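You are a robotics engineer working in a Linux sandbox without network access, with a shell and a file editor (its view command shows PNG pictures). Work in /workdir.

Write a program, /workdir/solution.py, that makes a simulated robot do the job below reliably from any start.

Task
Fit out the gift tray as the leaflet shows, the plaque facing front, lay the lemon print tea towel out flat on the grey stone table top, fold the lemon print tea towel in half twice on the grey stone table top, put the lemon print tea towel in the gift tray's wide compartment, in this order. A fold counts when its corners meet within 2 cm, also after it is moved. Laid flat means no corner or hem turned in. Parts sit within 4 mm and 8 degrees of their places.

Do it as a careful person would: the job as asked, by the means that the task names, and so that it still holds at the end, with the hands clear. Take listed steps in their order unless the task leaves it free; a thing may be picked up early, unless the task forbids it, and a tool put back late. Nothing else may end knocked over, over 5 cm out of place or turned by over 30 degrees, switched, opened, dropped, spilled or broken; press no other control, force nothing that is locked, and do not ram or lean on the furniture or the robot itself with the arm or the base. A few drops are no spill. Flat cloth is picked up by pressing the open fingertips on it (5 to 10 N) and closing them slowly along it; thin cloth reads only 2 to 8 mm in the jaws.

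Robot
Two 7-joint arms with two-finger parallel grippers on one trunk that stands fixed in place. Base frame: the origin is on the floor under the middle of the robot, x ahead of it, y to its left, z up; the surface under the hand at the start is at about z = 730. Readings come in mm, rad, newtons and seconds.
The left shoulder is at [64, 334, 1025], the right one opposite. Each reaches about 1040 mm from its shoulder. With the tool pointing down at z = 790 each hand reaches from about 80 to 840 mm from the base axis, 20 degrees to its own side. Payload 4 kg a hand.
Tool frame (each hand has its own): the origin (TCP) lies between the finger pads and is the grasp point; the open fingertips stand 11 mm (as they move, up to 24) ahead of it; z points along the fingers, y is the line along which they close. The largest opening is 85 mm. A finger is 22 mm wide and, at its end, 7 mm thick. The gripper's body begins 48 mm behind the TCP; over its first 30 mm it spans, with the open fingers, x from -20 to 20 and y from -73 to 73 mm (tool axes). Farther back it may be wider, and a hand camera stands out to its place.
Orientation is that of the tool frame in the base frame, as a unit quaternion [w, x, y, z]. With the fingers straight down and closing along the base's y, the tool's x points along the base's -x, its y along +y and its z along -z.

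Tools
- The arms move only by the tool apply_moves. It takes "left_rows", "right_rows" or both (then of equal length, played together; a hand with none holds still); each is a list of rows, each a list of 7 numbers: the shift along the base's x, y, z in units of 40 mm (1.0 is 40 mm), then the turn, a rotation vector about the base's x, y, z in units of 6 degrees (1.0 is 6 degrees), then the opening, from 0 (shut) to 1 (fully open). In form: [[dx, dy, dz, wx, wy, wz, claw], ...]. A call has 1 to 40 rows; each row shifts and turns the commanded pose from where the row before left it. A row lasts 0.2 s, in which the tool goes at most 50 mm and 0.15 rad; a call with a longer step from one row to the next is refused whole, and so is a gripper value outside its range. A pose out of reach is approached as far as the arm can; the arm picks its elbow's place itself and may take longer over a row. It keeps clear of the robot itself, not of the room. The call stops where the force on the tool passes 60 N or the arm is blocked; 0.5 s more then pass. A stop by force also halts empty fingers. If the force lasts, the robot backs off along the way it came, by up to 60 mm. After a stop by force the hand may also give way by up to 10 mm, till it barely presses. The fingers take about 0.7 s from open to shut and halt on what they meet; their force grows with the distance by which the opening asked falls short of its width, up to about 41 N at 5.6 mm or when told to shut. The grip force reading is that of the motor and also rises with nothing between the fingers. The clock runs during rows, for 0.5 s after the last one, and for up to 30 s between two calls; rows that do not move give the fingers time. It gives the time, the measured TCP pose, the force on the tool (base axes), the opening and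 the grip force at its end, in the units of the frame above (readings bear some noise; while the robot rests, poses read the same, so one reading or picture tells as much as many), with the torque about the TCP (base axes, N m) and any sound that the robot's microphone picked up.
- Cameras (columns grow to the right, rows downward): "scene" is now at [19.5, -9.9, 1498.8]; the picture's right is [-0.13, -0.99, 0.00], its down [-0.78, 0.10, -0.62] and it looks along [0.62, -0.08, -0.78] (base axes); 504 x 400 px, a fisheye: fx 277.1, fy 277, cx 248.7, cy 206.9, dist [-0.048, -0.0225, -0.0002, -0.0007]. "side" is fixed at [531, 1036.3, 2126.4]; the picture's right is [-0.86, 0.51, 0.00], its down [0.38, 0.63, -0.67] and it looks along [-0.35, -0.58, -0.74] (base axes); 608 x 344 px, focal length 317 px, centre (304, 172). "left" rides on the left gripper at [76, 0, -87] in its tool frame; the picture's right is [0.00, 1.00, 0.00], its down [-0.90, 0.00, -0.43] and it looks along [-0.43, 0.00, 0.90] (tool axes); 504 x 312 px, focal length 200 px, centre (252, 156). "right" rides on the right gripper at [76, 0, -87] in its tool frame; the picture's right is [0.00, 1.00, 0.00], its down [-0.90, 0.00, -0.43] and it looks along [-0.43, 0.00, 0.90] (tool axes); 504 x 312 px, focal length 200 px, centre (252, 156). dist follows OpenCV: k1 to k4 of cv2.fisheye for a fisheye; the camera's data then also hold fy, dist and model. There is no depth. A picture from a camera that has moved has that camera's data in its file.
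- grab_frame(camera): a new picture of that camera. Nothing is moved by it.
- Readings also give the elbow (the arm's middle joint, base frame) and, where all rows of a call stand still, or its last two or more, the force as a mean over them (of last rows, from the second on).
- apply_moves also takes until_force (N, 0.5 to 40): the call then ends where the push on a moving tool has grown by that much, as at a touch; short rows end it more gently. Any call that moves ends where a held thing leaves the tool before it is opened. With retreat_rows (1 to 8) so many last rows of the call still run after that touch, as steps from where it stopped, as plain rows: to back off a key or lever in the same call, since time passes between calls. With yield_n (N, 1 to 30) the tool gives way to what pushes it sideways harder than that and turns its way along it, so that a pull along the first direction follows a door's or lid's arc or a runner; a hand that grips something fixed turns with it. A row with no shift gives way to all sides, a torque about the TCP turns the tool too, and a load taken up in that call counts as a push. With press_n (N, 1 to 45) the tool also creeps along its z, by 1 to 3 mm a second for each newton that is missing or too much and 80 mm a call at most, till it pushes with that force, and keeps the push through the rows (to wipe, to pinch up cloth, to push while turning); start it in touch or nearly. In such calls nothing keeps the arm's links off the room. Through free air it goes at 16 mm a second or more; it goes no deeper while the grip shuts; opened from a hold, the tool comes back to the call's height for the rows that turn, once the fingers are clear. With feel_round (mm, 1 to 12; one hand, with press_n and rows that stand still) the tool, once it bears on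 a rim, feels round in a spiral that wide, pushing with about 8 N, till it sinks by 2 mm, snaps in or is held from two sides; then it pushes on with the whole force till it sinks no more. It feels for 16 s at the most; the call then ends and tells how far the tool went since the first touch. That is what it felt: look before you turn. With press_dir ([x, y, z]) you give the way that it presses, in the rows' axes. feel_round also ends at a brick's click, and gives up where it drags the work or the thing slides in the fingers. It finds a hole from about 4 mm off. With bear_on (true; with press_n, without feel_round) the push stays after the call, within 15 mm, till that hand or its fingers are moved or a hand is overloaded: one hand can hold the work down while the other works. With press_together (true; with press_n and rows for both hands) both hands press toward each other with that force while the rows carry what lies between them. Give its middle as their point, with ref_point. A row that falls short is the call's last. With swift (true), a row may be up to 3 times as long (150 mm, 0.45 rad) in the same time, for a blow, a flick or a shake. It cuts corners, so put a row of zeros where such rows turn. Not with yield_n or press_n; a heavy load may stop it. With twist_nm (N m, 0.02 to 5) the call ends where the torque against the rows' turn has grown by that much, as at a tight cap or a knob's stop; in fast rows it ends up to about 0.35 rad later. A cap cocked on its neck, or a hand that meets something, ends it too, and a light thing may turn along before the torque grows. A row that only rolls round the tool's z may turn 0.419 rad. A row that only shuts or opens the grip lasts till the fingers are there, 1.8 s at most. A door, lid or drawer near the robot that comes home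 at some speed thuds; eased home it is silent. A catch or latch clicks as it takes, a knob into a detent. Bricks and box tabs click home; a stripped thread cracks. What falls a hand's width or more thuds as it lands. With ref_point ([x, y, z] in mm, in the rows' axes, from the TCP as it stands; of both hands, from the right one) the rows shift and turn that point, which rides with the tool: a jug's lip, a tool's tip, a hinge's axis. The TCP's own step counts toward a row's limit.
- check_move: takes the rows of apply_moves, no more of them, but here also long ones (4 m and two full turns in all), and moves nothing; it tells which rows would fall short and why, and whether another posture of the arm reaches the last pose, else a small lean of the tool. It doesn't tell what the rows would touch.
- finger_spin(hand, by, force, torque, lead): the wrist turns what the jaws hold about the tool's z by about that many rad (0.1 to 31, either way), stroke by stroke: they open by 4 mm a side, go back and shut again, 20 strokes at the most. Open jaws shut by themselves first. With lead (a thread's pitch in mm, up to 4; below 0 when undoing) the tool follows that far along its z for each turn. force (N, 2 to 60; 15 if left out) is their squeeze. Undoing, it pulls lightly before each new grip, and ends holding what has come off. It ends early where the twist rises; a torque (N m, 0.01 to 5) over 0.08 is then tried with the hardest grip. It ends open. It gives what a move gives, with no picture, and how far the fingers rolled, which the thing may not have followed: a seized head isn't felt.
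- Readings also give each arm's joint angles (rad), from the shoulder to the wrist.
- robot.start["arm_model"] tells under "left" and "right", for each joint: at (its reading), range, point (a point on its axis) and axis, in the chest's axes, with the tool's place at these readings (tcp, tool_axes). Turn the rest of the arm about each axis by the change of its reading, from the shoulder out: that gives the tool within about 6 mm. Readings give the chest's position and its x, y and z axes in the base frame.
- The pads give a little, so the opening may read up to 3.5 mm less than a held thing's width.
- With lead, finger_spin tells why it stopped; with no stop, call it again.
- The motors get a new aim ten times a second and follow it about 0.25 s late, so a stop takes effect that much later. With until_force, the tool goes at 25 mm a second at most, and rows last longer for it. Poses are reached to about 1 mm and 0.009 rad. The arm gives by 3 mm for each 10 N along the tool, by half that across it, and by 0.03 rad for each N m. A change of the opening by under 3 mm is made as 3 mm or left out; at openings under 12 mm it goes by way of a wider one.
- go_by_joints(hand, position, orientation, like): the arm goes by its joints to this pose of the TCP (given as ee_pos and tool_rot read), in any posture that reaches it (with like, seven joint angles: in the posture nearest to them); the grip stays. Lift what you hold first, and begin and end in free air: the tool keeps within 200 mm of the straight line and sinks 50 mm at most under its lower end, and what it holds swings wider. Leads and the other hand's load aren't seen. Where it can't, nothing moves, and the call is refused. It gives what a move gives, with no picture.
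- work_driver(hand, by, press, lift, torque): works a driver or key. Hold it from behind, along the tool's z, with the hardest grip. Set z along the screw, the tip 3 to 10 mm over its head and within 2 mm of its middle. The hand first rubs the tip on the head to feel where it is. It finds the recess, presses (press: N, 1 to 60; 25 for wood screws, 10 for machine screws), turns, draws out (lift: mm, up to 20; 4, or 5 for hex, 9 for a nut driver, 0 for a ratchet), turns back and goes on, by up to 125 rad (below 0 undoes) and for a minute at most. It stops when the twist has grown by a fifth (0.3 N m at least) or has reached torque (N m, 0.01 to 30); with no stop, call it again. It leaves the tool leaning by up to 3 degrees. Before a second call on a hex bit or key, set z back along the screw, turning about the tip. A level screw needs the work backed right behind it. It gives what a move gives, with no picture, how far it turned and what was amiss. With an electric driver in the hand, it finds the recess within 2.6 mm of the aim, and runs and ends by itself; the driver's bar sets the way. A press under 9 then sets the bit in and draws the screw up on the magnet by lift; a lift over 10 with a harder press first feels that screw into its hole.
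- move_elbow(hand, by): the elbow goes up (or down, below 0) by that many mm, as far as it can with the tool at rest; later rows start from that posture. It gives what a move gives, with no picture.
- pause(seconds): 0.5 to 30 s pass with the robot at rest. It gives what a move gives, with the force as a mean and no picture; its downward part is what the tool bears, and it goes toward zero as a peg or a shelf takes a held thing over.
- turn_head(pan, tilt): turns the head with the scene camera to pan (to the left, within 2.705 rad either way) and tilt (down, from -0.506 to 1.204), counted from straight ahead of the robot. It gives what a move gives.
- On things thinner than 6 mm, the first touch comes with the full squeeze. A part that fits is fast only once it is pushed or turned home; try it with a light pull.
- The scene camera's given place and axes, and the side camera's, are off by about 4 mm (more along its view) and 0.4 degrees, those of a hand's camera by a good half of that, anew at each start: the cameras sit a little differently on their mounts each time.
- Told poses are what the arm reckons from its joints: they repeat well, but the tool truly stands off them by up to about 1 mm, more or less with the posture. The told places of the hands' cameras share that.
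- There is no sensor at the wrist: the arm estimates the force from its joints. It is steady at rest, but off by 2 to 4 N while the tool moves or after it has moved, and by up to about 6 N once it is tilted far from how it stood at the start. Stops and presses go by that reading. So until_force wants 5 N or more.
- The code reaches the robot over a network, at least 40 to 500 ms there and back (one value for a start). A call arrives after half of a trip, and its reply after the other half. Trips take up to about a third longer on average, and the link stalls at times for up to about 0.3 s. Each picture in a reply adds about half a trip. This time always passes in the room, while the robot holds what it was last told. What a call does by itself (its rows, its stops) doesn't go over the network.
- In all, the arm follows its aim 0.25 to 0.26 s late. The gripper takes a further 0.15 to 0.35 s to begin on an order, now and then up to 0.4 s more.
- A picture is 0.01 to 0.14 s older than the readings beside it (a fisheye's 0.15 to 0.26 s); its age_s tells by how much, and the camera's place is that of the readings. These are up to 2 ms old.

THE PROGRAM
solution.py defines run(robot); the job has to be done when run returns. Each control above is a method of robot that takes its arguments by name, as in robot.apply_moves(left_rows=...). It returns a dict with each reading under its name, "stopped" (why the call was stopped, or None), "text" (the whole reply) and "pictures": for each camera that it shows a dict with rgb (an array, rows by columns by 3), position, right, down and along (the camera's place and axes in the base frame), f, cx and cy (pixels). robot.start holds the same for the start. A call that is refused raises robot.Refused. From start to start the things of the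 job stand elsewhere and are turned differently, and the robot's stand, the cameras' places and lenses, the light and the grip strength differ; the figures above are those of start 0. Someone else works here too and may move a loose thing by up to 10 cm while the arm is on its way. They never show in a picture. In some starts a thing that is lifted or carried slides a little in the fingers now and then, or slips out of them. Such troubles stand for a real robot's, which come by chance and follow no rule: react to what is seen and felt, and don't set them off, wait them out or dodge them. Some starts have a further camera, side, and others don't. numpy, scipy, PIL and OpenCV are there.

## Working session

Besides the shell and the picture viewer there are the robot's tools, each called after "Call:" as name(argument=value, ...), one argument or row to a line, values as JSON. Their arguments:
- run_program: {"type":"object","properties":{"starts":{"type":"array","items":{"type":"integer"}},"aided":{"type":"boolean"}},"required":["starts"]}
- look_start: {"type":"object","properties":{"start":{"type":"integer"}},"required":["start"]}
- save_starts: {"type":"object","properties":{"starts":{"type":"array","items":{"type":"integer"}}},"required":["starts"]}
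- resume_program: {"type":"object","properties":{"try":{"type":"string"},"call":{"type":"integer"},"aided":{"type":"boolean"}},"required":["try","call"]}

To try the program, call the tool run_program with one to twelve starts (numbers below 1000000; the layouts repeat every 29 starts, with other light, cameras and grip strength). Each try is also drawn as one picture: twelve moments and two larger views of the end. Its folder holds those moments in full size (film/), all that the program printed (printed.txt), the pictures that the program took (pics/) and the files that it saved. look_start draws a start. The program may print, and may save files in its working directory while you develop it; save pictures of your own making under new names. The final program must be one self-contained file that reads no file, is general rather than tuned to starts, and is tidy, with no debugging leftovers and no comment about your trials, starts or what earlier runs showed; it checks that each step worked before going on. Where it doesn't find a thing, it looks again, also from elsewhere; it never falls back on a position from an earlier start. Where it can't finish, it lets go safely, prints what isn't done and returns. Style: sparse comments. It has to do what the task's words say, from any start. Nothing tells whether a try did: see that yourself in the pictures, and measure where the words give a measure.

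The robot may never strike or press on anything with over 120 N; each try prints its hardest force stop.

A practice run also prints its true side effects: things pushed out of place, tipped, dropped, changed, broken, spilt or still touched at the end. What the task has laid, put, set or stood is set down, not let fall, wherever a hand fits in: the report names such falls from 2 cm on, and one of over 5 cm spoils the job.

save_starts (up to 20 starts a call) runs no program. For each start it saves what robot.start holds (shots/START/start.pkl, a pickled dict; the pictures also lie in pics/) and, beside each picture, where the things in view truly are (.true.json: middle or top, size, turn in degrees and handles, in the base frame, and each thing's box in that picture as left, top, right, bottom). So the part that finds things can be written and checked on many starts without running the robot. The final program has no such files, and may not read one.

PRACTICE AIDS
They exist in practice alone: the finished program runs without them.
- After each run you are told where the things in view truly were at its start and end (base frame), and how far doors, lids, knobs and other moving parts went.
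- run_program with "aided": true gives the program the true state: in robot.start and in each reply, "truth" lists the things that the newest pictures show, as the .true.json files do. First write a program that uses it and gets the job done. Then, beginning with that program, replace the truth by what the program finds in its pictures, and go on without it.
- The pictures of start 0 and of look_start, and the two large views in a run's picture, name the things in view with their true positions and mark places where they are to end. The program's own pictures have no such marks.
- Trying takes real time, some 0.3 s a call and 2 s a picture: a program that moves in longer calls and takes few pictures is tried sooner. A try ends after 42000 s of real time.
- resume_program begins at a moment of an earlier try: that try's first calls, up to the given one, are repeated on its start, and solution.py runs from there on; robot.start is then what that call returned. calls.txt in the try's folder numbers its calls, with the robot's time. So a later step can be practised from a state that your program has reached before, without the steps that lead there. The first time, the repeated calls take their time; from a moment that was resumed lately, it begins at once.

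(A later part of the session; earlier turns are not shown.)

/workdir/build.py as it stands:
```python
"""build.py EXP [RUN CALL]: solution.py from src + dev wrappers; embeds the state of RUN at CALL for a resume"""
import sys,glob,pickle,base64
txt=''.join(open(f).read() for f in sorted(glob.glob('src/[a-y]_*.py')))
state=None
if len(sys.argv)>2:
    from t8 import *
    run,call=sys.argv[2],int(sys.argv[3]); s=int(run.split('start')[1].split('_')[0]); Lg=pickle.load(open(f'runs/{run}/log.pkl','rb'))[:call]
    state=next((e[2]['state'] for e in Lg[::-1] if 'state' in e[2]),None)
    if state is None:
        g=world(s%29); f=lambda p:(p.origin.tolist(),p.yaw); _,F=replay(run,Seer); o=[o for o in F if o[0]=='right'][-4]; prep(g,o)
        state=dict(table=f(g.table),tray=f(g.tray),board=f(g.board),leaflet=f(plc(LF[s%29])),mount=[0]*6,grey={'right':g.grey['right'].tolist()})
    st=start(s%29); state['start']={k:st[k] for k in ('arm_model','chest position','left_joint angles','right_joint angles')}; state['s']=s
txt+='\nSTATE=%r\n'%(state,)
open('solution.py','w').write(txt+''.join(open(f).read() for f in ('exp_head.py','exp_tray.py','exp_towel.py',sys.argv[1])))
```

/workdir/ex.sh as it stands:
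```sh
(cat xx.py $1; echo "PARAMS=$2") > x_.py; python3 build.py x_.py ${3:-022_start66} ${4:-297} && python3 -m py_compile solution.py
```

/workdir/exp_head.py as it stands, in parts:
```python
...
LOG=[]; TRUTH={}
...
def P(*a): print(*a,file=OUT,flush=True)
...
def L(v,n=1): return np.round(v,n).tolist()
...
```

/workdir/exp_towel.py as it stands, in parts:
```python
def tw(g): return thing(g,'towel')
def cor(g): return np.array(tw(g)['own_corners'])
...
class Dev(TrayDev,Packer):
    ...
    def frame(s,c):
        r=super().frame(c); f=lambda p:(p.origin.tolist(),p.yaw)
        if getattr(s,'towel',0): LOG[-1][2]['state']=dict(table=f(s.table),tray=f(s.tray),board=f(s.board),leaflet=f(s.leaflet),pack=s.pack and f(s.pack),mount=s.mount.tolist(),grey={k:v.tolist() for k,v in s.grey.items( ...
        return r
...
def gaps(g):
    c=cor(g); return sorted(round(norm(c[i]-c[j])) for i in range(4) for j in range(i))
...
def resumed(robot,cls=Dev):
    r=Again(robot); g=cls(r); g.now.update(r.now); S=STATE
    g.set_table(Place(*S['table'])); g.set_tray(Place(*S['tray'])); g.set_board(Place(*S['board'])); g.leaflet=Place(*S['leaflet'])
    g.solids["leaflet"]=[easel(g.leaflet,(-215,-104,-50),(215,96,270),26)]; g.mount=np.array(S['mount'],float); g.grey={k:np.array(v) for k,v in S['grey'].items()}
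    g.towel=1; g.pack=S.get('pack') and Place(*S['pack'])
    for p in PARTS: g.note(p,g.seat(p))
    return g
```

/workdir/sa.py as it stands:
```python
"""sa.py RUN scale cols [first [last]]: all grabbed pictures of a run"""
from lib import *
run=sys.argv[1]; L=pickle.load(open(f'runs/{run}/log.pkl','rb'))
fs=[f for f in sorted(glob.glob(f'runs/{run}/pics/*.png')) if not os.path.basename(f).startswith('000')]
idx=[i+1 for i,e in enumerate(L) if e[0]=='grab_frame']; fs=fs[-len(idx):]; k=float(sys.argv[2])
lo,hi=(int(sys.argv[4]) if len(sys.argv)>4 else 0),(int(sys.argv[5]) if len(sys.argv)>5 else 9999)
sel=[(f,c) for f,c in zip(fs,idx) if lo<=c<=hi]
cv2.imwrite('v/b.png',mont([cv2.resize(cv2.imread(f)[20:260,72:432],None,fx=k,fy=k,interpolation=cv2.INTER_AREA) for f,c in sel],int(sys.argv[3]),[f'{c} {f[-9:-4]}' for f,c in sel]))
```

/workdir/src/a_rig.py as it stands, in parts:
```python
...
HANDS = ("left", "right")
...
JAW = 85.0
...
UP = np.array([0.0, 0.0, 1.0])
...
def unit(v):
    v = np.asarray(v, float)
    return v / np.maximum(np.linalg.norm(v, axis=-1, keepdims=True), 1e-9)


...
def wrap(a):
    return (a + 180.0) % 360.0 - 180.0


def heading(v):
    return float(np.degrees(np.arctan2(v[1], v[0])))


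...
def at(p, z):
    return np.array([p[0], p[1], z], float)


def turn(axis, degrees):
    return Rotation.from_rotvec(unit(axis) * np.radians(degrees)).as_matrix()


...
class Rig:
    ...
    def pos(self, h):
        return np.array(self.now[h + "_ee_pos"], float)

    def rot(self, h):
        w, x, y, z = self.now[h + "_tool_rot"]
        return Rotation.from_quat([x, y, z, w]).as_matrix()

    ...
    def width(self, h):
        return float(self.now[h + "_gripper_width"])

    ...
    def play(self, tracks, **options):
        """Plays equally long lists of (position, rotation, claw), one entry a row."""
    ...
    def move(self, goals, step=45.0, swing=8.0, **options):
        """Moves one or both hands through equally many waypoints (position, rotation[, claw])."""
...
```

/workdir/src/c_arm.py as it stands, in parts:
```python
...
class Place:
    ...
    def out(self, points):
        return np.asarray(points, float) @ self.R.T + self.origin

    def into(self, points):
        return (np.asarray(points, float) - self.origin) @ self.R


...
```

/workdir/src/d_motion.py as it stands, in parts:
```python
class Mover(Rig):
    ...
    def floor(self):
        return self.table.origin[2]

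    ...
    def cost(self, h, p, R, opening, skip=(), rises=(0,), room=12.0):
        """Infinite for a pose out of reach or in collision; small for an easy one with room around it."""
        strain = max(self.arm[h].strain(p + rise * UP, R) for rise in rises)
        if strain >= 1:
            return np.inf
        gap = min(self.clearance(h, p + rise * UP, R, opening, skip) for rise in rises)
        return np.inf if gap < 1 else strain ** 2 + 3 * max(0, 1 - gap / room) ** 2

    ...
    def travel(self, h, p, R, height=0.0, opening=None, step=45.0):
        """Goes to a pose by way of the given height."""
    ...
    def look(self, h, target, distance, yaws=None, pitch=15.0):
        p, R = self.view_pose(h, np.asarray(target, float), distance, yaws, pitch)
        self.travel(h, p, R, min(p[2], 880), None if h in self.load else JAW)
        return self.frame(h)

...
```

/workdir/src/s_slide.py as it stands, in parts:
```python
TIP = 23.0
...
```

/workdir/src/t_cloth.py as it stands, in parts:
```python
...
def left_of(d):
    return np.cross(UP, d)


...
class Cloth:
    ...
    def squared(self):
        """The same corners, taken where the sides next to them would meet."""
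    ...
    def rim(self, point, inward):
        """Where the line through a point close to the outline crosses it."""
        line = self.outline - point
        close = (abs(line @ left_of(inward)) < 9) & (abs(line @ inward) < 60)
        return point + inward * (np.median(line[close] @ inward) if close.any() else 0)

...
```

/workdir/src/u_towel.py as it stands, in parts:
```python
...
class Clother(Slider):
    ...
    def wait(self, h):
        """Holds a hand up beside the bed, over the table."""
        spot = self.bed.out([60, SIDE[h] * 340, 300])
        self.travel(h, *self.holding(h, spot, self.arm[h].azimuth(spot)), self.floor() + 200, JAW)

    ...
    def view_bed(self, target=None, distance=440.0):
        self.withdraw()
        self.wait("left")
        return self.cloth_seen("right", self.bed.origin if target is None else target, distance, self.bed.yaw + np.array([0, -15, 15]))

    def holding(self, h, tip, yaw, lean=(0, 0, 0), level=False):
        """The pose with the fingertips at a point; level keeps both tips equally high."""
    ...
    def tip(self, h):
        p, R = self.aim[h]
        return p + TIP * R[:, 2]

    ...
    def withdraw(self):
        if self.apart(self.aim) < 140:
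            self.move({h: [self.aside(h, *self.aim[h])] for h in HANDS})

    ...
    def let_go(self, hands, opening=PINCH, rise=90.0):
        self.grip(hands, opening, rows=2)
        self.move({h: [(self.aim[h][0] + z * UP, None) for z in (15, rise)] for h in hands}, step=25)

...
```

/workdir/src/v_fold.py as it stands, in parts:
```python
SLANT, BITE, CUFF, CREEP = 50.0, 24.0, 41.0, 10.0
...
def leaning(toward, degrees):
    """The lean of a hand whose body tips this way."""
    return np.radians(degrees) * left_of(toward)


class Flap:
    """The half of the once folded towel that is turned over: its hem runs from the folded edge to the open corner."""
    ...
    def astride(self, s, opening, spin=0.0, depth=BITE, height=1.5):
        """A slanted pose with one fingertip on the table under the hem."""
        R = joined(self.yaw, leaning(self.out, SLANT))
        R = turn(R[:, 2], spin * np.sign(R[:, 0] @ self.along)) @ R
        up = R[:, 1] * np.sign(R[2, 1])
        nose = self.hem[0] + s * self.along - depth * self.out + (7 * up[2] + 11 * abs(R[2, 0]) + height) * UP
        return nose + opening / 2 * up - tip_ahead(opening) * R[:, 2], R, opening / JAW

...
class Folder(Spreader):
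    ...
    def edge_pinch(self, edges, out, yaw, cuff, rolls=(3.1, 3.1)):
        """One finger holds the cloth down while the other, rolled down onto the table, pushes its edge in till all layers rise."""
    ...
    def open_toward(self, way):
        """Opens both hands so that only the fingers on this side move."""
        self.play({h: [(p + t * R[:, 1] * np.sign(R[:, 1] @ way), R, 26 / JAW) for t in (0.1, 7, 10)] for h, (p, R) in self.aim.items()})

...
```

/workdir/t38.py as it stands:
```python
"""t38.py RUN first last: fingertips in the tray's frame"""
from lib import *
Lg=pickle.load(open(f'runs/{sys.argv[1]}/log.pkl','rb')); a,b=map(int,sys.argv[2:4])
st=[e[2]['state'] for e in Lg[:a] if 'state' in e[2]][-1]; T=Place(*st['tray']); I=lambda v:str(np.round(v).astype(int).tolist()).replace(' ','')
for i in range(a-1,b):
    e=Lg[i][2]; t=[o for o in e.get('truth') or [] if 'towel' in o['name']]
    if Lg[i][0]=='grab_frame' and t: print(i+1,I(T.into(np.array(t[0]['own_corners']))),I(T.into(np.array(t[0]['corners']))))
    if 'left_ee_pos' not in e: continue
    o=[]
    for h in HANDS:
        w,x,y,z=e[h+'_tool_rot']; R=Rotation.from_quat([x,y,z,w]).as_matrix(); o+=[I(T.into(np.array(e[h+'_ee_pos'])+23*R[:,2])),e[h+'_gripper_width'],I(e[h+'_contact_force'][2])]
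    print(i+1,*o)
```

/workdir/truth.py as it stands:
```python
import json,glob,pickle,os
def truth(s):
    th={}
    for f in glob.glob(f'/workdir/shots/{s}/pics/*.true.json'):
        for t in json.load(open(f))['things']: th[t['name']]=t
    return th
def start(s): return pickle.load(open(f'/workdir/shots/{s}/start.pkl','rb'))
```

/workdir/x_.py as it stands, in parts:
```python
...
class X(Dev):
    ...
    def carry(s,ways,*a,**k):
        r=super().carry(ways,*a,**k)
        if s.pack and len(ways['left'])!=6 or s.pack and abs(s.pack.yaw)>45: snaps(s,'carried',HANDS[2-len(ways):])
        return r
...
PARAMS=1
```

View /workdir/v/b.png

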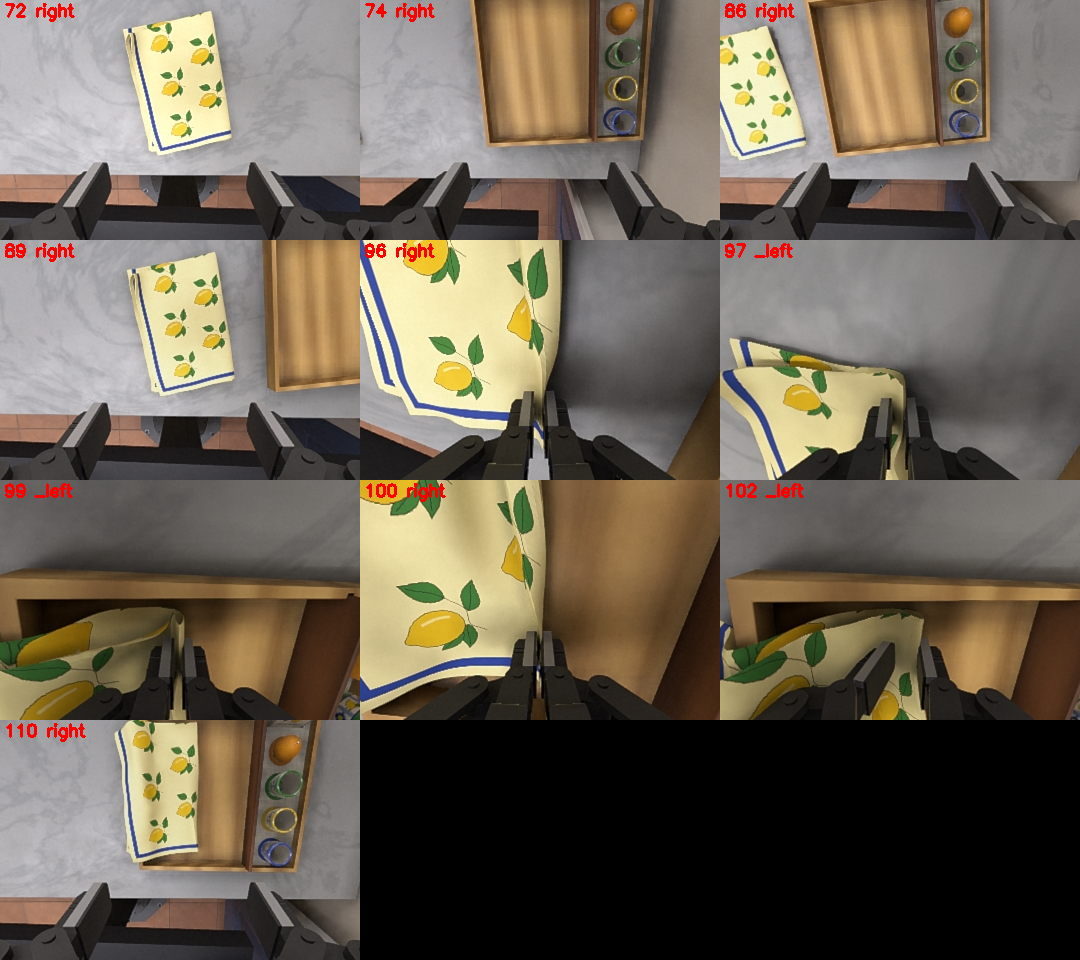

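```bash
cd /workdir && ls -la sim | head -40; python3 -c "import mujoco; print(mujoco.__version__)"
```

```text
total 108
drwxr-xr-x  2 agent agent  4096 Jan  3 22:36 .
drwxr-xr-x 16 agent agent  4096 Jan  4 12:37 ..
-rw-r--r--  1 agent agent   965 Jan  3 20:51 MUJOCO_LOG.TXT
-rw-r--r--  1 agent agent   442 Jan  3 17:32 a1.py
-rw-r--r--  1 agent agent   729 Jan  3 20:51 a2.py
-rw-r--r--  1 agent agent   617 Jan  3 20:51 a3.py
-rw-r--r--  1 agent agent   516 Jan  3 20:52 a4.py
-rw-r--r--  1 agent agent   356 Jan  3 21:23 a5.py
-rw-r--r--  1 agent agent   188 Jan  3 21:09 b1.py
-rw-r--r--  1 agent agent   498 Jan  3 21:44 b2.py
-rw-r--r--  1 agent agent   705 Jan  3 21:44 b3.py
-rw-r--r--  1 agent agent   934 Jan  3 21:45 b4.py
-rw-r--r--  1 agent agent   908 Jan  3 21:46 b5.py
-rw-r--r--  1 agent agent   832 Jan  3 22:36 b6.py
-rw-r--r--  1 agent agent  1044 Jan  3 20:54 e1.py
-rw-r--r--  1 agent agent  1861 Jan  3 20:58 e2.py
-rw-r--r--  1 agent agent   760 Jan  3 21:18 e3.py
-rw-r--r--  1 agent agent  1064 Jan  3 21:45 e4.py
-rw-r--r--  1 agent agent  1854 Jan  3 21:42 h.py
-rw-r--r--  1 agent agent 16780 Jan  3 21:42 own.py
-rw-r--r--  1 agent agent  1294 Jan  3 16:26 sp.py
-rw-r--r--  1 agent agent   384 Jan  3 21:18 vi.py
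-rw-r--r--  1 agent agent   308 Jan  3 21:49 x.py
3.10.0
```

```bash
cd /workdir/sim && cat h.py; head -c 2500 own.py; echo; cat b6.py; cat sp.py | head -30
```

```text
import own,glob,os,sys,time,pickle
from own import Bot,np,cv2,lib
from mont import mont
D='/tmp/own%d'%os.getpid(); os.makedirs(D,exist_ok=True); os.chdir(D)
exec(''.join(open(f).read() for f in sorted(glob.glob('/workdir/src/[a-y]_*.py')))+open('/workdir/exp_head.py').read().replace("if name=='grab_frame': pickle.dump","if 0: pickle.dump"))
LEAF=pickle.load(open('/workdir/leaflets.pkl','rb'))
def make(s=4,cls=None,heap=False,**k):
    b=Bot(s,**k)
    if heap: b.heap()
    g=setup(b,cls or Dev); g.choose_bed(); return b,g
def strip(b,at,frm,n=10,f=600,size=(220,280),t0=0,t1=1e9):
    F=[x for x in b.film if t0<=x[0]<=t1]; return [cv2.putText(b.render(b.eye(at,frm,f,size),F[i][1],F[i][2],True)[...,::-1].copy(),'%.1f'%F[i][0],(2,12),0,.4,(0,0,255)) for i in np.linspace(0,len(F)-1,n).round().astype(int)]
def save(ims,cols,name='a',labs=None): cv2.imwrite('/workdir/v/%s.png'%name,mont(ims,cols,labs or ['']*len(ims)))
def pool(f,jobs):
    import multiprocessing as mp
    with mp.get_context('fork').Pool(2) as p: return p.map(f,jobs,1)
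def phys(seed):
    r=np.random.default_rng(seed+1000); nx,ny=((19,13),(17,13),(15,11),(17,13))[seed%4]
    return dict(nx=nx,ny=ny,young=float(np.exp(r.uniform(np.log(2e5),np.log(3e6)))),mu_t=r.uniform(.35,.8),mu_c=r.uniform(.35,.9),visc=r.uniform(1.2,4),seed=seed)
def tuck(b,p,n,under=True):
    """folds what lies beyond the line through p (table frame) with outward normal n"""
    X=b.table.into(b.X()); n=unit(np.array([*n,0.])); d=(X-[*p,0])@n; out=d>0
    X[out]-=2*d[out,None]*n
    X[:,2]=np.where(out==under,1.2,np.where(d>-d.max()-30,4.,1.2)); b.set(b.table.out(X))
    for k in range(30): b.tick()
def table_of(res,names):
    for n in names:
        r=[x for x in res if x[0]==n]; print(n,'ok %d/%d'%(sum(x[2]==0 for x in r),len(r)),[x[2] for x in r],np.round([x[3] for x in r],2).tolist())
"""my own rough towel model behind the robot's API (development only)"""
import sys,os,time,pickle,numpy as np,cv2,mujoco
sys.path.insert(0,'/workdir')
from scipy.spatial.transform import Rotation
import lib,warnings
warnings.simplefilter('ignore',UserWarning)
from truth import truth,start
class Refused(Exception): pass
H=lib.HANDS
def hand_xml(h,mu):
    f=''.join(f'''<body name="{h}f{k}" gravcomp="1"><joint name="{h}j{k}" type="slide" axis="0 {s} 0" range="0 .045" damping="60" armature="0.3" solreflimit="0.005 1"/>
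      <geom type="box" size=".011 .0035 .02" pos="0 {s*.0035} -.02" mass=".03" friction="{mu}" priority="2" solref="0.004 1" solimp="0.95 0.98 0.001" contype="2" conaffinity="0"/></body>''' for k,s in enumerate((1,-1)))
    return f'''<body name="{h}m" mocap="true"/><body name="{h}" gravcomp="1"><freejoint name="{h}"/><inertial pos="0 0 0" mass="1" diaginertia=".02 .02 .02"/>{f}</body>'''
def patches(nx,ny,mu):
    out=''; xs=np.linspace(0,nx-1,7).round().astype(int); ys=np.linspace(0,ny-1,3).round().astype(int)
    for x0,x1 in zip(xs,xs[1:]):
        for y0,y1 in zip(ys,ys[1:]):
            vs=[i*ny+j for i in range(x0,x1+1) for j in range(y0,y1+1)]; w=y1-y0+1; el=[]
            for i in range(x1-x0):
                for j in range(w-1): a=i*w+j; el+=[a,a+w,a+w+1,a,a+w+1,a+1]
            out+=f'<flex name="p{x0}_{y0}" dim="2" radius="0.001" body="{" ".join("t_%d"%v for v in vs)}" vertex="{"0 0 0 "*len(vs)}" element="{" ".join(map(str,el))}"><contact selfcollide="auto" internal="false" solref="0.005 1" friction="{mu}" contype="8" conaffinity="8"/></flex>'
    return '<deformable>'+out+'</deformable>'
def model(nx,ny,young,mu_t,mu_c,mu_f,visc,extra,dt=0.002,mass=.04):
    return f'''<mujoco><option timestep="{dt}" solver="CG" iterations="40" tolerance="1e-7" integrator="implicitfast" jacobian="sparse"/>
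<size memory="80M"/>
<worldbody>{extra}{hand_xml("left",mu_f)}{hand_xml("right",mu_f)}
<flexcomp name="t" type="grid" dim="2" count="{nx} {ny} 1" spacing="{.45/(nx-1)} {.32/(ny-1)} .01" mass="{mass}" radius="0.001">
<edge equality="true" solref="0.005 1"/><contact selfcollide="none" internal="false" contype="0" conaffinity="0"/>
<elasticity young="{young}" poisson="0" thickness="0.001" elastic2d="bend" damping="0"/></flexcomp></worldbody>{patches(nx,ny,mu_c)}
<equality>{"".join(f'<joint joint1="{h}j0" joint2="{h}j1" solref="0.005 1"/>' for h in H)}{"".join(f'<connect name="{h}{k}_{j}" body1="{h}f{k}" body2="t_{j}" anchor="0 0 0" active="false" 
from h import *
ims=[]
for s in range(29):
    b,g=make(s); 
    sh=Sheet(g.table,(-20,-600),(700,600),4); r=g.room(sh.points+2*UP); im=np.zeros((*r.shape,3),np.uint8); im[r>0]=150; im[r<=0]=(60,90,140)
    ix=lambda P:np.round(sh.index(P)[:,::-1]).astype(np.int32)
    e=max(g.run_out-82,125)+25
    for lo,hi,col in ((-g.run_out,g.run_out,(255,255,255)),(e-320,e,(0,255,255))):
        cv2.polylines(im,[ix(g.bed.out([[lo,-225,0],[hi,-225,0],[hi,225,0],[lo,225,0]]))],True,col)
    for h in HANDS: cv2.circle(im,tuple(ix(g.arm[h].shoulder[None])[0].tolist()),int(725/4),(255,0,0) if h=='left' else (0,0,255),1)
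    a=np.linspace(-g.run_out+30,e,30); rm=[round(float(g.room(g.bed.out(np.c_[a,0*a+v,0*a+2])).min())) for v in (225,-225)]
    ims.append(cv2.putText(im[::-1,::-1].copy(),f'{s} {rm}',(3,14),0,.45,(0,0,0)))
save(ims,5)
import mujoco,time,numpy as np,sys
def model(nx=19,ny=14,dt=0.002,solver='CG',it=30,young=3e4,integ='implicitfast',selfc='auto'):
    return f'''<mujoco><option timestep="{dt}" solver="{solver}" iterations="{it}" tolerance="1e-6" integrator="{integ}" jacobian="sparse" viscosity="0" density="1.2"/>
<size memory="80M"/>
<worldbody><geom type="plane" size="1 1 .1" friction="0.5"/>
<flexcomp name="t" type="grid" dim="2" count="{nx} {ny} 1" spacing="{.45/(nx-1)} {.32/(ny-1)} .01" mass="0.04" radius="0.001" pos="0 0 .25" euler="80 20 0">
<edge equality="true" damping="0.001" solref="0.004 1"/><contact selfcollide="{selfc}" internal="false" solref="0.004 1" friction="0.5" condim="3"/>
<elasticity young="{young}" poisson="0" thickness="0.001" elastic2d="bend" damping="0"/></flexcomp></worldbody></mujoco>'''
for kw in ({},{'solver':'Newton','it':5},{'nx':16,'ny':12},{'nx':16,'ny':12,'integ':'Euler'},{'nx':16,'ny':12,'selfc':'bvh'},{'nx':16,'ny':12,'selfc':'sap'}):
    try:
        m=mujoco.MjModel.from_xml_string(model(**kw)); d=mujoco.MjData(m); t=time.time(); n=int(1.0/m.opt.timestep)
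        for i in range(n): mujoco.mj_step(m,d)
        print(kw,'%.1f s/s'%(time.time()-t),d.ncon,d.nefc,d.flexvert_xpos[:,2].max().round(3),d.solver_niter[0])
    except Exception as e: print(kw,e)
```

```bash
cd /workdir && python3 t38.py 049_start66 89 103; python3 t38.py 047_start66 93 102; grep -n "def take_pack" -A22 runs/043_start66/solution.py 2>/dev/null | head -60; ls runs/043_start66
```

```text
89 [[-377,-120,4],[-361,-131,8],[-372,-119,1],[-374,-123,3]] [[-377,-120,4],[-215,-113,1],[-236,112,9],[-390,101,6]]
90 [-613,150,300] 85.2 1 [-121,-104,111] 40.8 2
91 [-350,100,110] 41.2 1 [-121,-104,111] 40.8 2
92 [-242,84,29] 41.2 1 [-230,-87,30] 40.8 2
93 [-242,84,29] 41.2 1 [-230,-87,3] 40.8 3
94 [-241,84,2] 41.2 2 [-230,-87,3] 40.8 3
95 [-258,83,6] 7.6 9 [-245,-88,9] 6.0 12
96 [[-391,-111,4],[-359,-129,8],[-386,-111,1],[-388,-115,3]] [[-391,-111,4],[-241,-116,11],[-253,110,21],[-385,111,5]]
97 [[-391,-111,4],[-359,-129,8],[-386,-111,1],[-388,-115,3]] [[-391,-111,4],[-241,-116,11],[-253,110,21],[-385,111,5]]
98 [17,86,18] 4.4 10 [19,-86,13] 2.4 6
99 [[-117,-98,20],[-86,-115,47],[-112,-99,10],[-115,-98,16]] [[-117,-98,20],[19,-115,12],[19,113,17],[-99,107,32]]
100 [[-117,-98,19],[-86,-115,47],[-112,-99,10],[-115,-98,16]] [[-117,-98,19],[19,-115,12],[19,113,17],[-99,107,32]]
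101 [10,86,10] 27.2 4 [10,-88,12] 26.4 3
102 [[-117,-97,16],[-94,-112,53],[-111,-99,9],[-115,-97,16]] [[-117,-97,16],[20,-110,7],[21,113,7],[-98,108,29]]
103 [10,86,10] 27.2 4 [9,-88,12] 26.4 3
93 [-614,145,300] 85.2 0 [-261,71,174] 85.2 1
94 [[-377,-124,4],[-366,-127,9],[-372,-117,1],[-373,-120,3]] [[-377,-124,4],[-219,-108,8],[-251,119,16],[-400,102,2]]
95 [-614,145,300] 85.2 0 [-122,-97,111] 38.8 2
96 [-363,106,109] 39.2 2 [-122,-97,111] 38.8 2
97 [-254,91,27] 39.2 0 [-232,-82,28] 38.8 2
98 [-254,91,28] 39.2 1 [-231,-82,3] 38.8 4
99 [-254,91,2] 39.2 3 [-231,-82,4] 38.8 3
100 [-269,87,4] 4.8 8 [-247,-81,13] 4.0 14
101 [[-385,-122,4],[-356,-129,9],[-380,-115,1],[-381,-118,3]] [[-385,-122,4],[-243,-105,17],[-273,116,1],[-397,107,2]]
102 [10,93,45] 4.0 5 [8,-84,38] 2.8 6
2156:    def take_pack(self, tips, yaws, way, opening=44.0, height=7.5):
2157-        """Closes the fingers on the bulge of the fold, clear of the layers that lie flat."""
2158-        pose = lambda h, gap: (tips[h] + gap / 2 * way + (height + tip_ahead(gap) - 1.5) * UP, tool(yaws[h]))
2159-        self.approach({h: pose(h, opening) for h in HANDS[::-1]}, opening, 35)
2160-        self.move({h: [pose(h, opening)] for h in HANDS}, step=15)
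2161-        gaps = list(np.linspace(opening, 0, 10))
2162-        self.play({h: [(*pose(h, max(a, 5)), b / JAW) for a, b in zip(gaps + [0], gaps[1:] + [0, 0])] for h in HANDS})
2163-
2164-    def towing(self, tips, yaws, way):
2165-        """Stops that draw the towel by its fold over the tray's rim; it never hangs, so its layers stay together."""
2166-        middle = (tips["left"] + tips["right"]) / 2
2167-        x, y, _ = self.tray.into(middle)
2168-        swing = wrap(self.tray.yaw - heading(way))
2169-        path = [(x + 8, 22, 0), (-175, 50, 0.7), (-140, 52, 1), (-90, 50, 1), (-30, 34, 1), (9, 16, 1)]
2170-        return {h: [(self.tray.out([ahead, (1 - t) * y, z]) + turn(UP, t * swing) @ (tips[h] - middle), yaws[h] + t * swing, np.zeros(3))
2171-                    for ahead, z, t in path] for h in HANDS}
2172-
2173-    def tow_plan(self, pair, way):
2174-        options = []
2175-        for hands in (HANDS, HANDS[::-1]):
2176-            tips, yaws = dict(zip(hands, pair)), dict.fromkeys(HANDS, heading(way) + 90)
2177-            ways = self.towing(tips, yaws, way)
2178-            options.append((self.way_cost(ways) + sum(self.pinch_cost(h, tips[h], yaws[h])[0] for h in HANDS), tips, yaws, ways))
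--
2325:    def take_pack(s,*a): super().take_pack(*a); snaps(s,'took',HANDS)
2326-    def carry(s,ways,*a,**k):
2327-        r=super().carry(ways,*a,**k)
2328-        if s.pack and len(ways['left'])>3: snaps(s,'laid',HANDS)
2329-        return r
2330-def report(g,m,c): P(m,c.box()[1].round(),sides(c),gaps(g),L(g.pack.into(cor(g)),0),tw(g)['top_z']-730)
2331-def folds(g,cloth):
2332-    g.first_fold(cloth); cloth=g.view_bed(g.pack.origin,380); report(g,'FOLD1',cloth)
2333-    g.second_fold(cloth); cloth=g.view_bed(g.pack.origin,300); report(g,'FOLD2',cloth)
2334-    g.shift_tray(g.serving_place()); cloth=g.view_bed(g.pack.origin,300)
2335-    g.put_in_tray(cloth); g.withdraw(); g.wait('left'); g.look('right',g.tray.out([-46,0,0]),300); P('TRAY',gaps(g),L(g.tray.into(cor(g)),0),tw(g)['top_z']-730)
2336-@guarded
2337-def run(robot):
2338-    g=resumed(robot,X); g.pack=None
2339-    folds(g,g.spread())
calls.txt
cloth_01.png
cloth_02.png
cloth_03.png
cloth_04.png
cloth_05.png
cloth_06.png
cloth_07.png
film
film.png
log.pkl
out.txt
pics
printed.txt
solution.py
```

```bash
cd /workdir && cp -r src src_bak049 && cat > x13.py <<'E'
def C(g,m,cams=('right',)):
    for h in cams: g.frame(h)
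    P(m,'c=%d'%len(LOG),gaps(g),L(g.tray.into(cor(g)),0),L([g.tray.into(g.pos(h)+TIP*g.rot(h)[:,2]) for h in HANDS],0),*['%s/%.0f'%(g.width(h),g.now[h+'_grasp_force']) for h in HANDS])
@guarded
def run(robot):
    g=resumed(robot,Dev); cuff,rolls=PARAMS
    cloth=g.view_bed(g.pack.origin,380); C(g,'start',())
    a,b,c,d=cloth.squared(); way,along=left_of(unit(a-b)),unit(b-a)
    edges={"right":cloth.rim(a+26*along,-way),"left":cloth.rim(b-26*along,-way)}
    g.edge_pinch(edges,way,heading(along),cuff,rolls); C(g,'edge',HANDS)
    tips={h:g.tip(h) for h in HANDS}; middle=at((tips['left']+tips['right'])/2,0); x,y,_=g.tray.into(middle); swing=wrap(g.tray.yaw-heading(way))
    hang=158-cuff
    def go(path,step=18): g.carry({h:[(g.tray.out([ahead,(1-t)*y,z])+turn(UP,t*swing)@(at(tips[h],0)-middle),heading(way)+90+t*swing,np.zeros(3)) for ahead,z,t in path] for h in HANDS},step)
    go([(x,20,0),(x,hang+20,0)]); C(g,'up',('scene','right'))
    go([(x+20,hang+55,0.3),(-124,hang+55,1)]); C(g,'over',('scene','left','right'))
    go([(-128,hang+20,1)]); C(g,'in')
    go([(-100,hang-12,1)],12); C(g,'touch',('scene','right'))
    end=hang-114
    go([(end-50,50,1),(end-20,24,1),(end,14,1)],15); C(g,'laid',HANDS)
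    g.open_toward(g.tray.R[:,0]); g.let_go(HANDS,26); C(g,'free',HANDS)
    g.withdraw(); g.wait('left'); g.look('right',g.tray.out([-46,0,0]),300); C(g,'end',()); P(tw(g)['top_z']-730)
E
./ex.sh x13.py "(44,(3.1,6))" 049_start66 89; sed -n 363,366p runs/049_start66/calls.txt
```

```text
363 746.7 s grab_frame
364 749.2 s apply_moves
365 751.9 s apply_moves
366 752.0 s grab_frame
```

Call:
resume_program(
  try="049_start66",
  call=366,
  aided=true,
)

```text
start 66: the program ran to its end; ended at 799 s after 36 calls; force stops 0; side effects: none; picture: runs/050_start66/film.png
truly, at the start (base frame, mm): wooden gift tray middle [508.0, -489.0, 748.0], turned -85.0 degrees; tray divider middle [437.0, 225.0, 761.0], turned -87.0 degrees; blue gift cup middle [381.0, 287.0, 764.0], turned -87.0 degrees; yellow gift cup middle [433.0, 340.0, 764.0], turned -87.0 degrees; green gift cup middle [362.0, 355.0, 764.0], turned -169.0 degrees; citrus candle middle [491.0, 320.0, 764.0], turned -92.0 degrees; gift plaque middle [554.0, 319.0, 768.0], turned -87.0 degrees; lemon print tea towel middle [445.0, -79.0, 749.0], its own corners [[531.0, -48.0, 731.0], [384.0, 27.0, 731.0], [411.0, -221.0, 731.0], [568.0, -87.0, 736.0]], 30% lying open; grey stone table top top [663.0, -63.0, 730.0], turned 92.0 degrees; gift tray's wide compartment top [504.0, -444.0, 736.0], turned -85.0 degrees; cup board middle [433.0, 285.0, 740.0], turned -87.0 degrees
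truly, at the end (base frame, mm): wooden gift tray middle [487.0, -284.0, 748.0], turned -81.0 degrees; tray divider middle [495.0, -339.0, 759.0], turned -81.0 degrees; blue gift cup middle [406.0, -399.0, 764.0], turned 135.0 degrees; yellow gift cup middle [463.0, -390.0, 764.0], turned -166.0 degrees; green gift cup middle [520.0, -381.0, 764.0], turned 16.0 degrees; citrus candle middle [577.0, -373.0, 765.0], turned 136.0 degrees; gift plaque middle [617.0, -367.0, 768.0], turned -81.0 degrees; lemon print tea towel middle [503.0, -205.0, 746.0], its own corners [[487.0, -76.0, 731.0], [373.0, -182.0, 742.0], [369.0, -158.0, 741.0], [477.0, -78.0, 731.0]], 31% lying open; grey stone table top top [663.0, -63.0, 730.0], turned 92.0 degrees; gift tray's wide compartment top [480.0, -238.0, 736.0], turned -81.0 degrees
```

```bash
cd /workdir && r=$(ls runs | tail -1); python3 sa.py $r 0.8 5
```

```text
(no output)
```

```bash
cd /workdir && cat > ro.sh <<'E'
r=$(ls runs | tail -1); grep -v '^S[0-9]' runs/$r/out.txt | sed 's/, /,/g; s/\.0\([],]\)/\1/g' | cut -c1-170; python3 sa.py $r ${1:-0.8} ${2:-5} ${3:-0} 999; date
E
chmod +x ro.sh; ./ro.sh
```

```text
start c=3 [5,5,6,16,18,20] [[-377,-120,4],[-361,-131,8],[-372,-119,1],[-374,-123,3]] [[-613,150,300],[-313,-70,254]] 85.2/0 85.2/0
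edge c=11 [5,5,6,20,21,24] [[-385,-116,4],[-364,-127,8],[-380,-115,1],[-381,-119,3]] [[-268,84,4],[-255,-92,5]] 8.0/20 12.4/41
up c=14 [6,11,17,21,29,35] [[-304,-105,1],[-276,-119,16],[-288,-110,1],[-299,-108,1]] [[-271,83,128],[-255,-93,132]] 4.8/6 12.4/41
over c=18 [6,26,140,146,152,157] [[-236,18,3],[-154,-108,50],[-157,-103,25],[-233,12,2]] [[-125,87,163],[-125,-90,166]] 4.8/5 12.4/41
in c=20 [6,11,139,140,146,146] [[-241,19,2],[-170,-108,18],[-163,-102,24],[-238,13,2]] [[-129,88,129],[-129,-90,131]] 4.8/6 12.4/41
touch c=23 [7,22,134,140,141,147] [[-242,19,2],[-177,-106,7],[-162,-102,23],[-238,13,2]] [[-101,88,97],[-100,-90,99]] 4.8/6 12.4/40
laid c=26 [8,23,139,146,153,159] [[-213,30,1],[-121,-100,13],[-144,-98,15],[-213,22,1]] [[-3,90,17],[-1,-88,12]] 6.0/42 12.4/41
free c=31 [10,24,135,144,147,156] [[-208,31,1],[-120,-98,12],[-144,-98,11],[-207,21,1]] [[8,90,102],[9,-90,101]] 26.0/0 26.4/0
end c=35 [10,24,135,144,147,156] [[-208,31,1],[-120,-98,12],[-144,-98,11],[-207,21,1]] [[-616,150,295],[-43,-60,170]] 85.2/0 85.2/0
52.0
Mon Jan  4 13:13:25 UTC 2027
```

View /workdir/v/b.png

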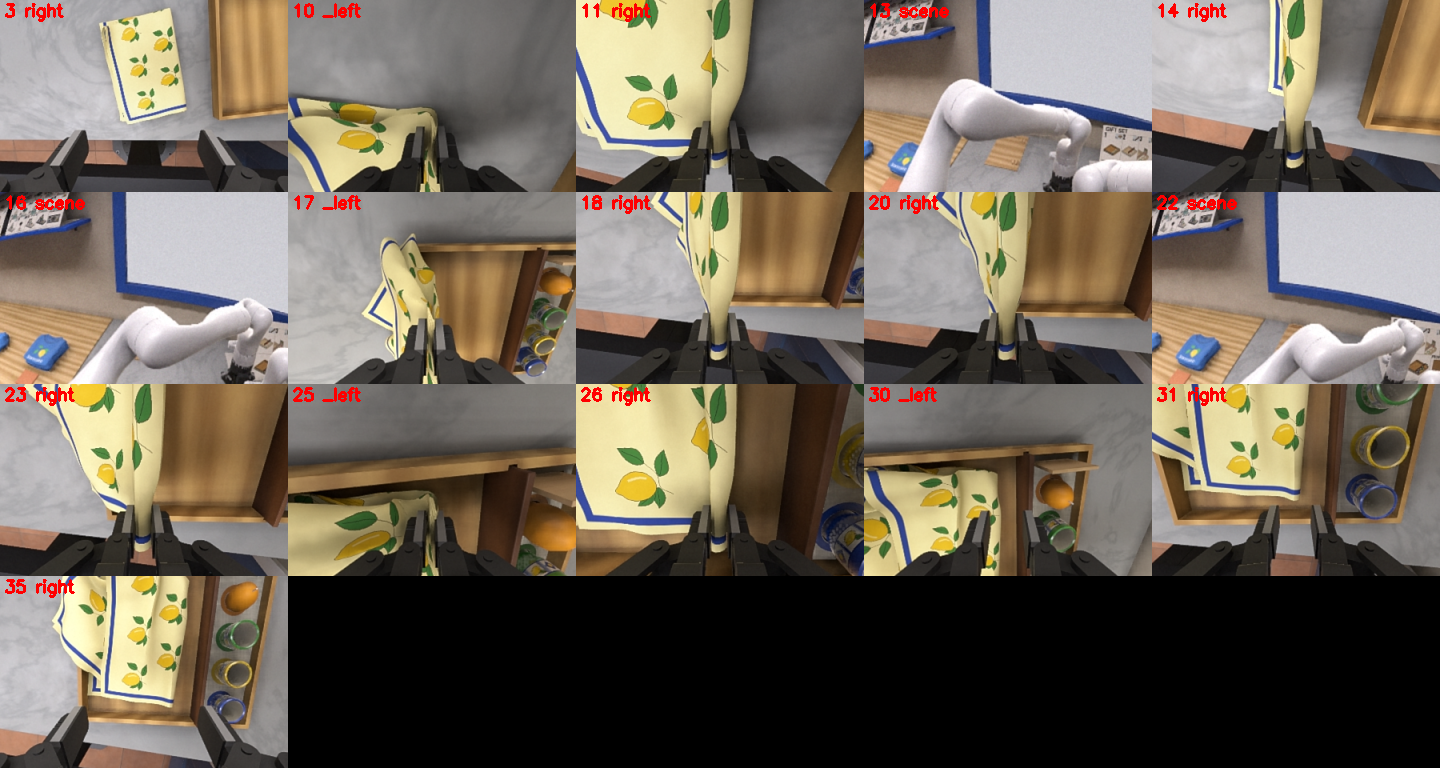

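```bash
cd /workdir && cat > xc.py <<'E'
def C(g,m,cams=('right',)):
    for h in cams: g.frame(h)
    I=lambda v:str(np.round(v).astype(int).tolist()).replace(' ','')
    P(m,'c=%d'%len(LOG),gaps(g)[-1],I(g.tray.into(cor(g))),I([g.tray.into(g.pos(h)+TIP*g.rot(h)[:,2]) for h in HANDS]),*['%s/%.0f'%(g.width(h),g.now[h+'_grasp_force']) for h in HANDS])
E
cat > x14.py <<'E'
@guarded
def run(robot):
    g=s=resumed(robot,Dev); cuff,bite=PARAMS
    cloth=g.view_bed(g.pack.origin,380); C(g,'start',())
    a,b,c,d=cloth.squared(); flap=Flap(np.array([b,a]),np.array([c,d]))
    lf=lambda *k:(lambda p,y,l:(p+(BITE-bite)*flap.out,y,l))(*flap.lifted(*k))
    lifted=lambda *stop: s.holding("left",*lf(*stop)); e=cuff-36
    P('costs',[round(s.cost('right',*flap.astride(*k)[:2],k[1]),2) for k in ((44+e,46,40,-25),(flap.length-26,34))])
    s.travel("right",*flap.astride(70,46,40,-30,30)[:2],s.floor()+130,46)
    s.edge_pinch({"left":lf(0,0,0)[0]},-flap.along,flap.yaw+90,cuff,(4.5,6)); C(g,'edge',HANDS)
    s.carry({"left":[lf(34+e,25,5),lf(43+e,60,22)]},15); C(g,'lifted',HANDS)
    s.move({"right":[flap.astride(44+e,46,40,depth) for depth in (-25,BITE+9)]},step=12); C(g,'in')
    s.move({"right":[flap.astride(70+e,42,25,BITE+7),flap.astride(104+e,34,0,BITE+2)],"left":[lifted(34+e,42,15),lifted(30+e,12,0)]},step=8); C(g,'on')
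    s.go("right",*flap.astride(flap.length-26,34),step=10); C(g,'end')
    G=[34,34,28,22,16,11,0,0,0]
    s.play({"right":[(*flap.astride(flap.length-26,max(a,5))[:2],b/JAW) for a,b in zip(G,G[1:])]}); C(g,'shut')
    way=flap.out
    tips={h:g.tip(h) for h in HANDS}; middle=at((tips['left']+tips['right'])/2,0); x,y,_=g.tray.into(middle); swing=wrap(g.tray.yaw-heading(way))
    hang=158-BITE; yaws={'left':flap.yaw+90,'right':flap.yaw}
    def go(path,step=18): g.carry({h:[(g.tray.out([ahead,(1-t)*y,z])+turn(UP,t*swing)@(at(tips[h],0)-middle),yaws[h]+t*swing,leaning(way,l*(h=='right'))) for ahead,z,t,l in path] for h in HANDS},step)
    go([(x,30,0,30),(x-20,hang+20,0,0)]); C(g,'up')
    go([(x+20,hang+60,0.3,0),(-120,hang+60,1,0)]); C(g,'over',HANDS)
    go([(-124,hang+25,1,0)]); C(g,'in')
    go([(-96,hang-12,1,0)],12); C(g,'touch',HANDS)
    end=hang-118
    go([(end-50,50,1,0),(end-20,24,1,0),(end,16,1,0)],15); C(g,'laid',HANDS)
    g.open_toward(g.tray.R[:,1]-g.tray.R[:,0]); g.let_go(HANDS,26); C(g,'free',HANDS)
    g.withdraw(); g.wait('left'); g.look('right',g.tray.out([-46,0,0]),300); C(g,'end',()); P(tw(g)['top_z']-730)
E
sed -i 's/cat xx.py \$1/cat xx.py xc.py $1/' ex.sh; ./ex.sh x14.py "(32,13)" 049_start66 89
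```

```text
(no output)
```

Call:
resume_program(
  try="049_start66",
  call=366,
  aided=true,
)

```text
start 66: the program ran to its end; ended at 780 s after 17 calls; force stops 0; side effects: gt tray is still touched; gt towel is still touched; picture: runs/051_start66/film.png
truly, at the start (base frame, mm): wooden gift tray middle [508.0, -489.0, 748.0], turned -85.0 degrees; tray divider middle [437.0, 225.0, 761.0], turned -87.0 degrees; blue gift cup middle [381.0, 287.0, 764.0], turned -87.0 degrees; yellow gift cup middle [433.0, 340.0, 764.0], turned -87.0 degrees; green gift cup middle [362.0, 355.0, 764.0], turned -169.0 degrees; citrus candle middle [491.0, 320.0, 764.0], turned -92.0 degrees; gift plaque middle [554.0, 319.0, 768.0], turned -87.0 degrees; lemon print tea towel middle [445.0, -79.0, 749.0], its own corners [[531.0, -48.0, 731.0], [384.0, 27.0, 731.0], [411.0, -221.0, 731.0], [568.0, -87.0, 736.0]], 30% lying open; grey stone table top top [663.0, -63.0, 730.0], turned 92.0 degrees; gift tray's wide compartment top [504.0, -444.0, 736.0], turned -85.0 degrees; cup board middle [433.0, 285.0, 740.0], turned -87.0 degrees
truly, at the end (base frame, mm): wooden gift tray middle [467.0, -243.0, 748.0], turned -75.0 degrees; tray divider middle [481.0, -296.0, 759.0], turned -75.0 degrees; blue gift cup middle [400.0, -366.0, 764.0], turned 141.0 degrees; yellow gift cup middle [455.0, -351.0, 764.0], turned -160.0 degrees; green gift cup middle [511.0, -335.0, 764.0], turned 23.0 degrees; citrus candle middle [567.0, -319.0, 765.0], turned 143.0 degrees; gift plaque middle [609.0, -309.0, 768.0], turned -75.0 degrees; lemon print tea towel middle [425.0, 12.0, 735.0], its own corners [[314.0, 78.0, 734.0], [308.0, 60.0, 738.0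], [316.0, 73.0, 731.0], [312.0, 73.0, 733.0]], 25% lying open; grey stone table top top [663.0, -63.0, 730.0], turned 92.0 degrees; gift tray's wide compartment top [455.0, -198.0, 736.0], turned -75.0 degrees; post board middle [598.0, 275.0, 464.0], turned -88.0 degrees
```

```bash
cd /workdir && ./ro.sh
```

```text
start c=3 20 [[-377,-120,4],[-361,-131,8],[-372,-119,1],[-374,-123,3]] [[-613,150,300],[-313,-70,254]] 85.2/0 85.2/0
costs [inf,inf]
edge c=10 19 [[-376,-116,4],[-358,-122,8],[-370,-114,1],[-371,-118,3]] [[-243,86,7],[-206,32,53]] 4.0/41 46.4/0
lifted c=13 19 [[-376,-113,4],[-359,-121,8],[-371,-113,1],[-372,-117,3]] [[-257,70,54],[-206,32,53]] 2.0/41 46.4/0
in c=15 19 [[-376,-113,4],[-359,-121,8],[-371,-113,1],[-372,-116,3]] [[-257,72,54],[-261,65,37]] 2.0/42 46.8/2
  ! 16 ['stopped in row 8 (left hand): the held thing left the tool; the commanded pose is now the measured one']
,**options)
           ~~~~~~~~~^^^^^^^^^^^^^^^^^^^
  File "solution.py",line 128,in play
    raise Slipped("a thing slips out of the fingers")
<run_path>.Slipped: a thing slips out of the fingers

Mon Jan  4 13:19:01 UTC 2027
```

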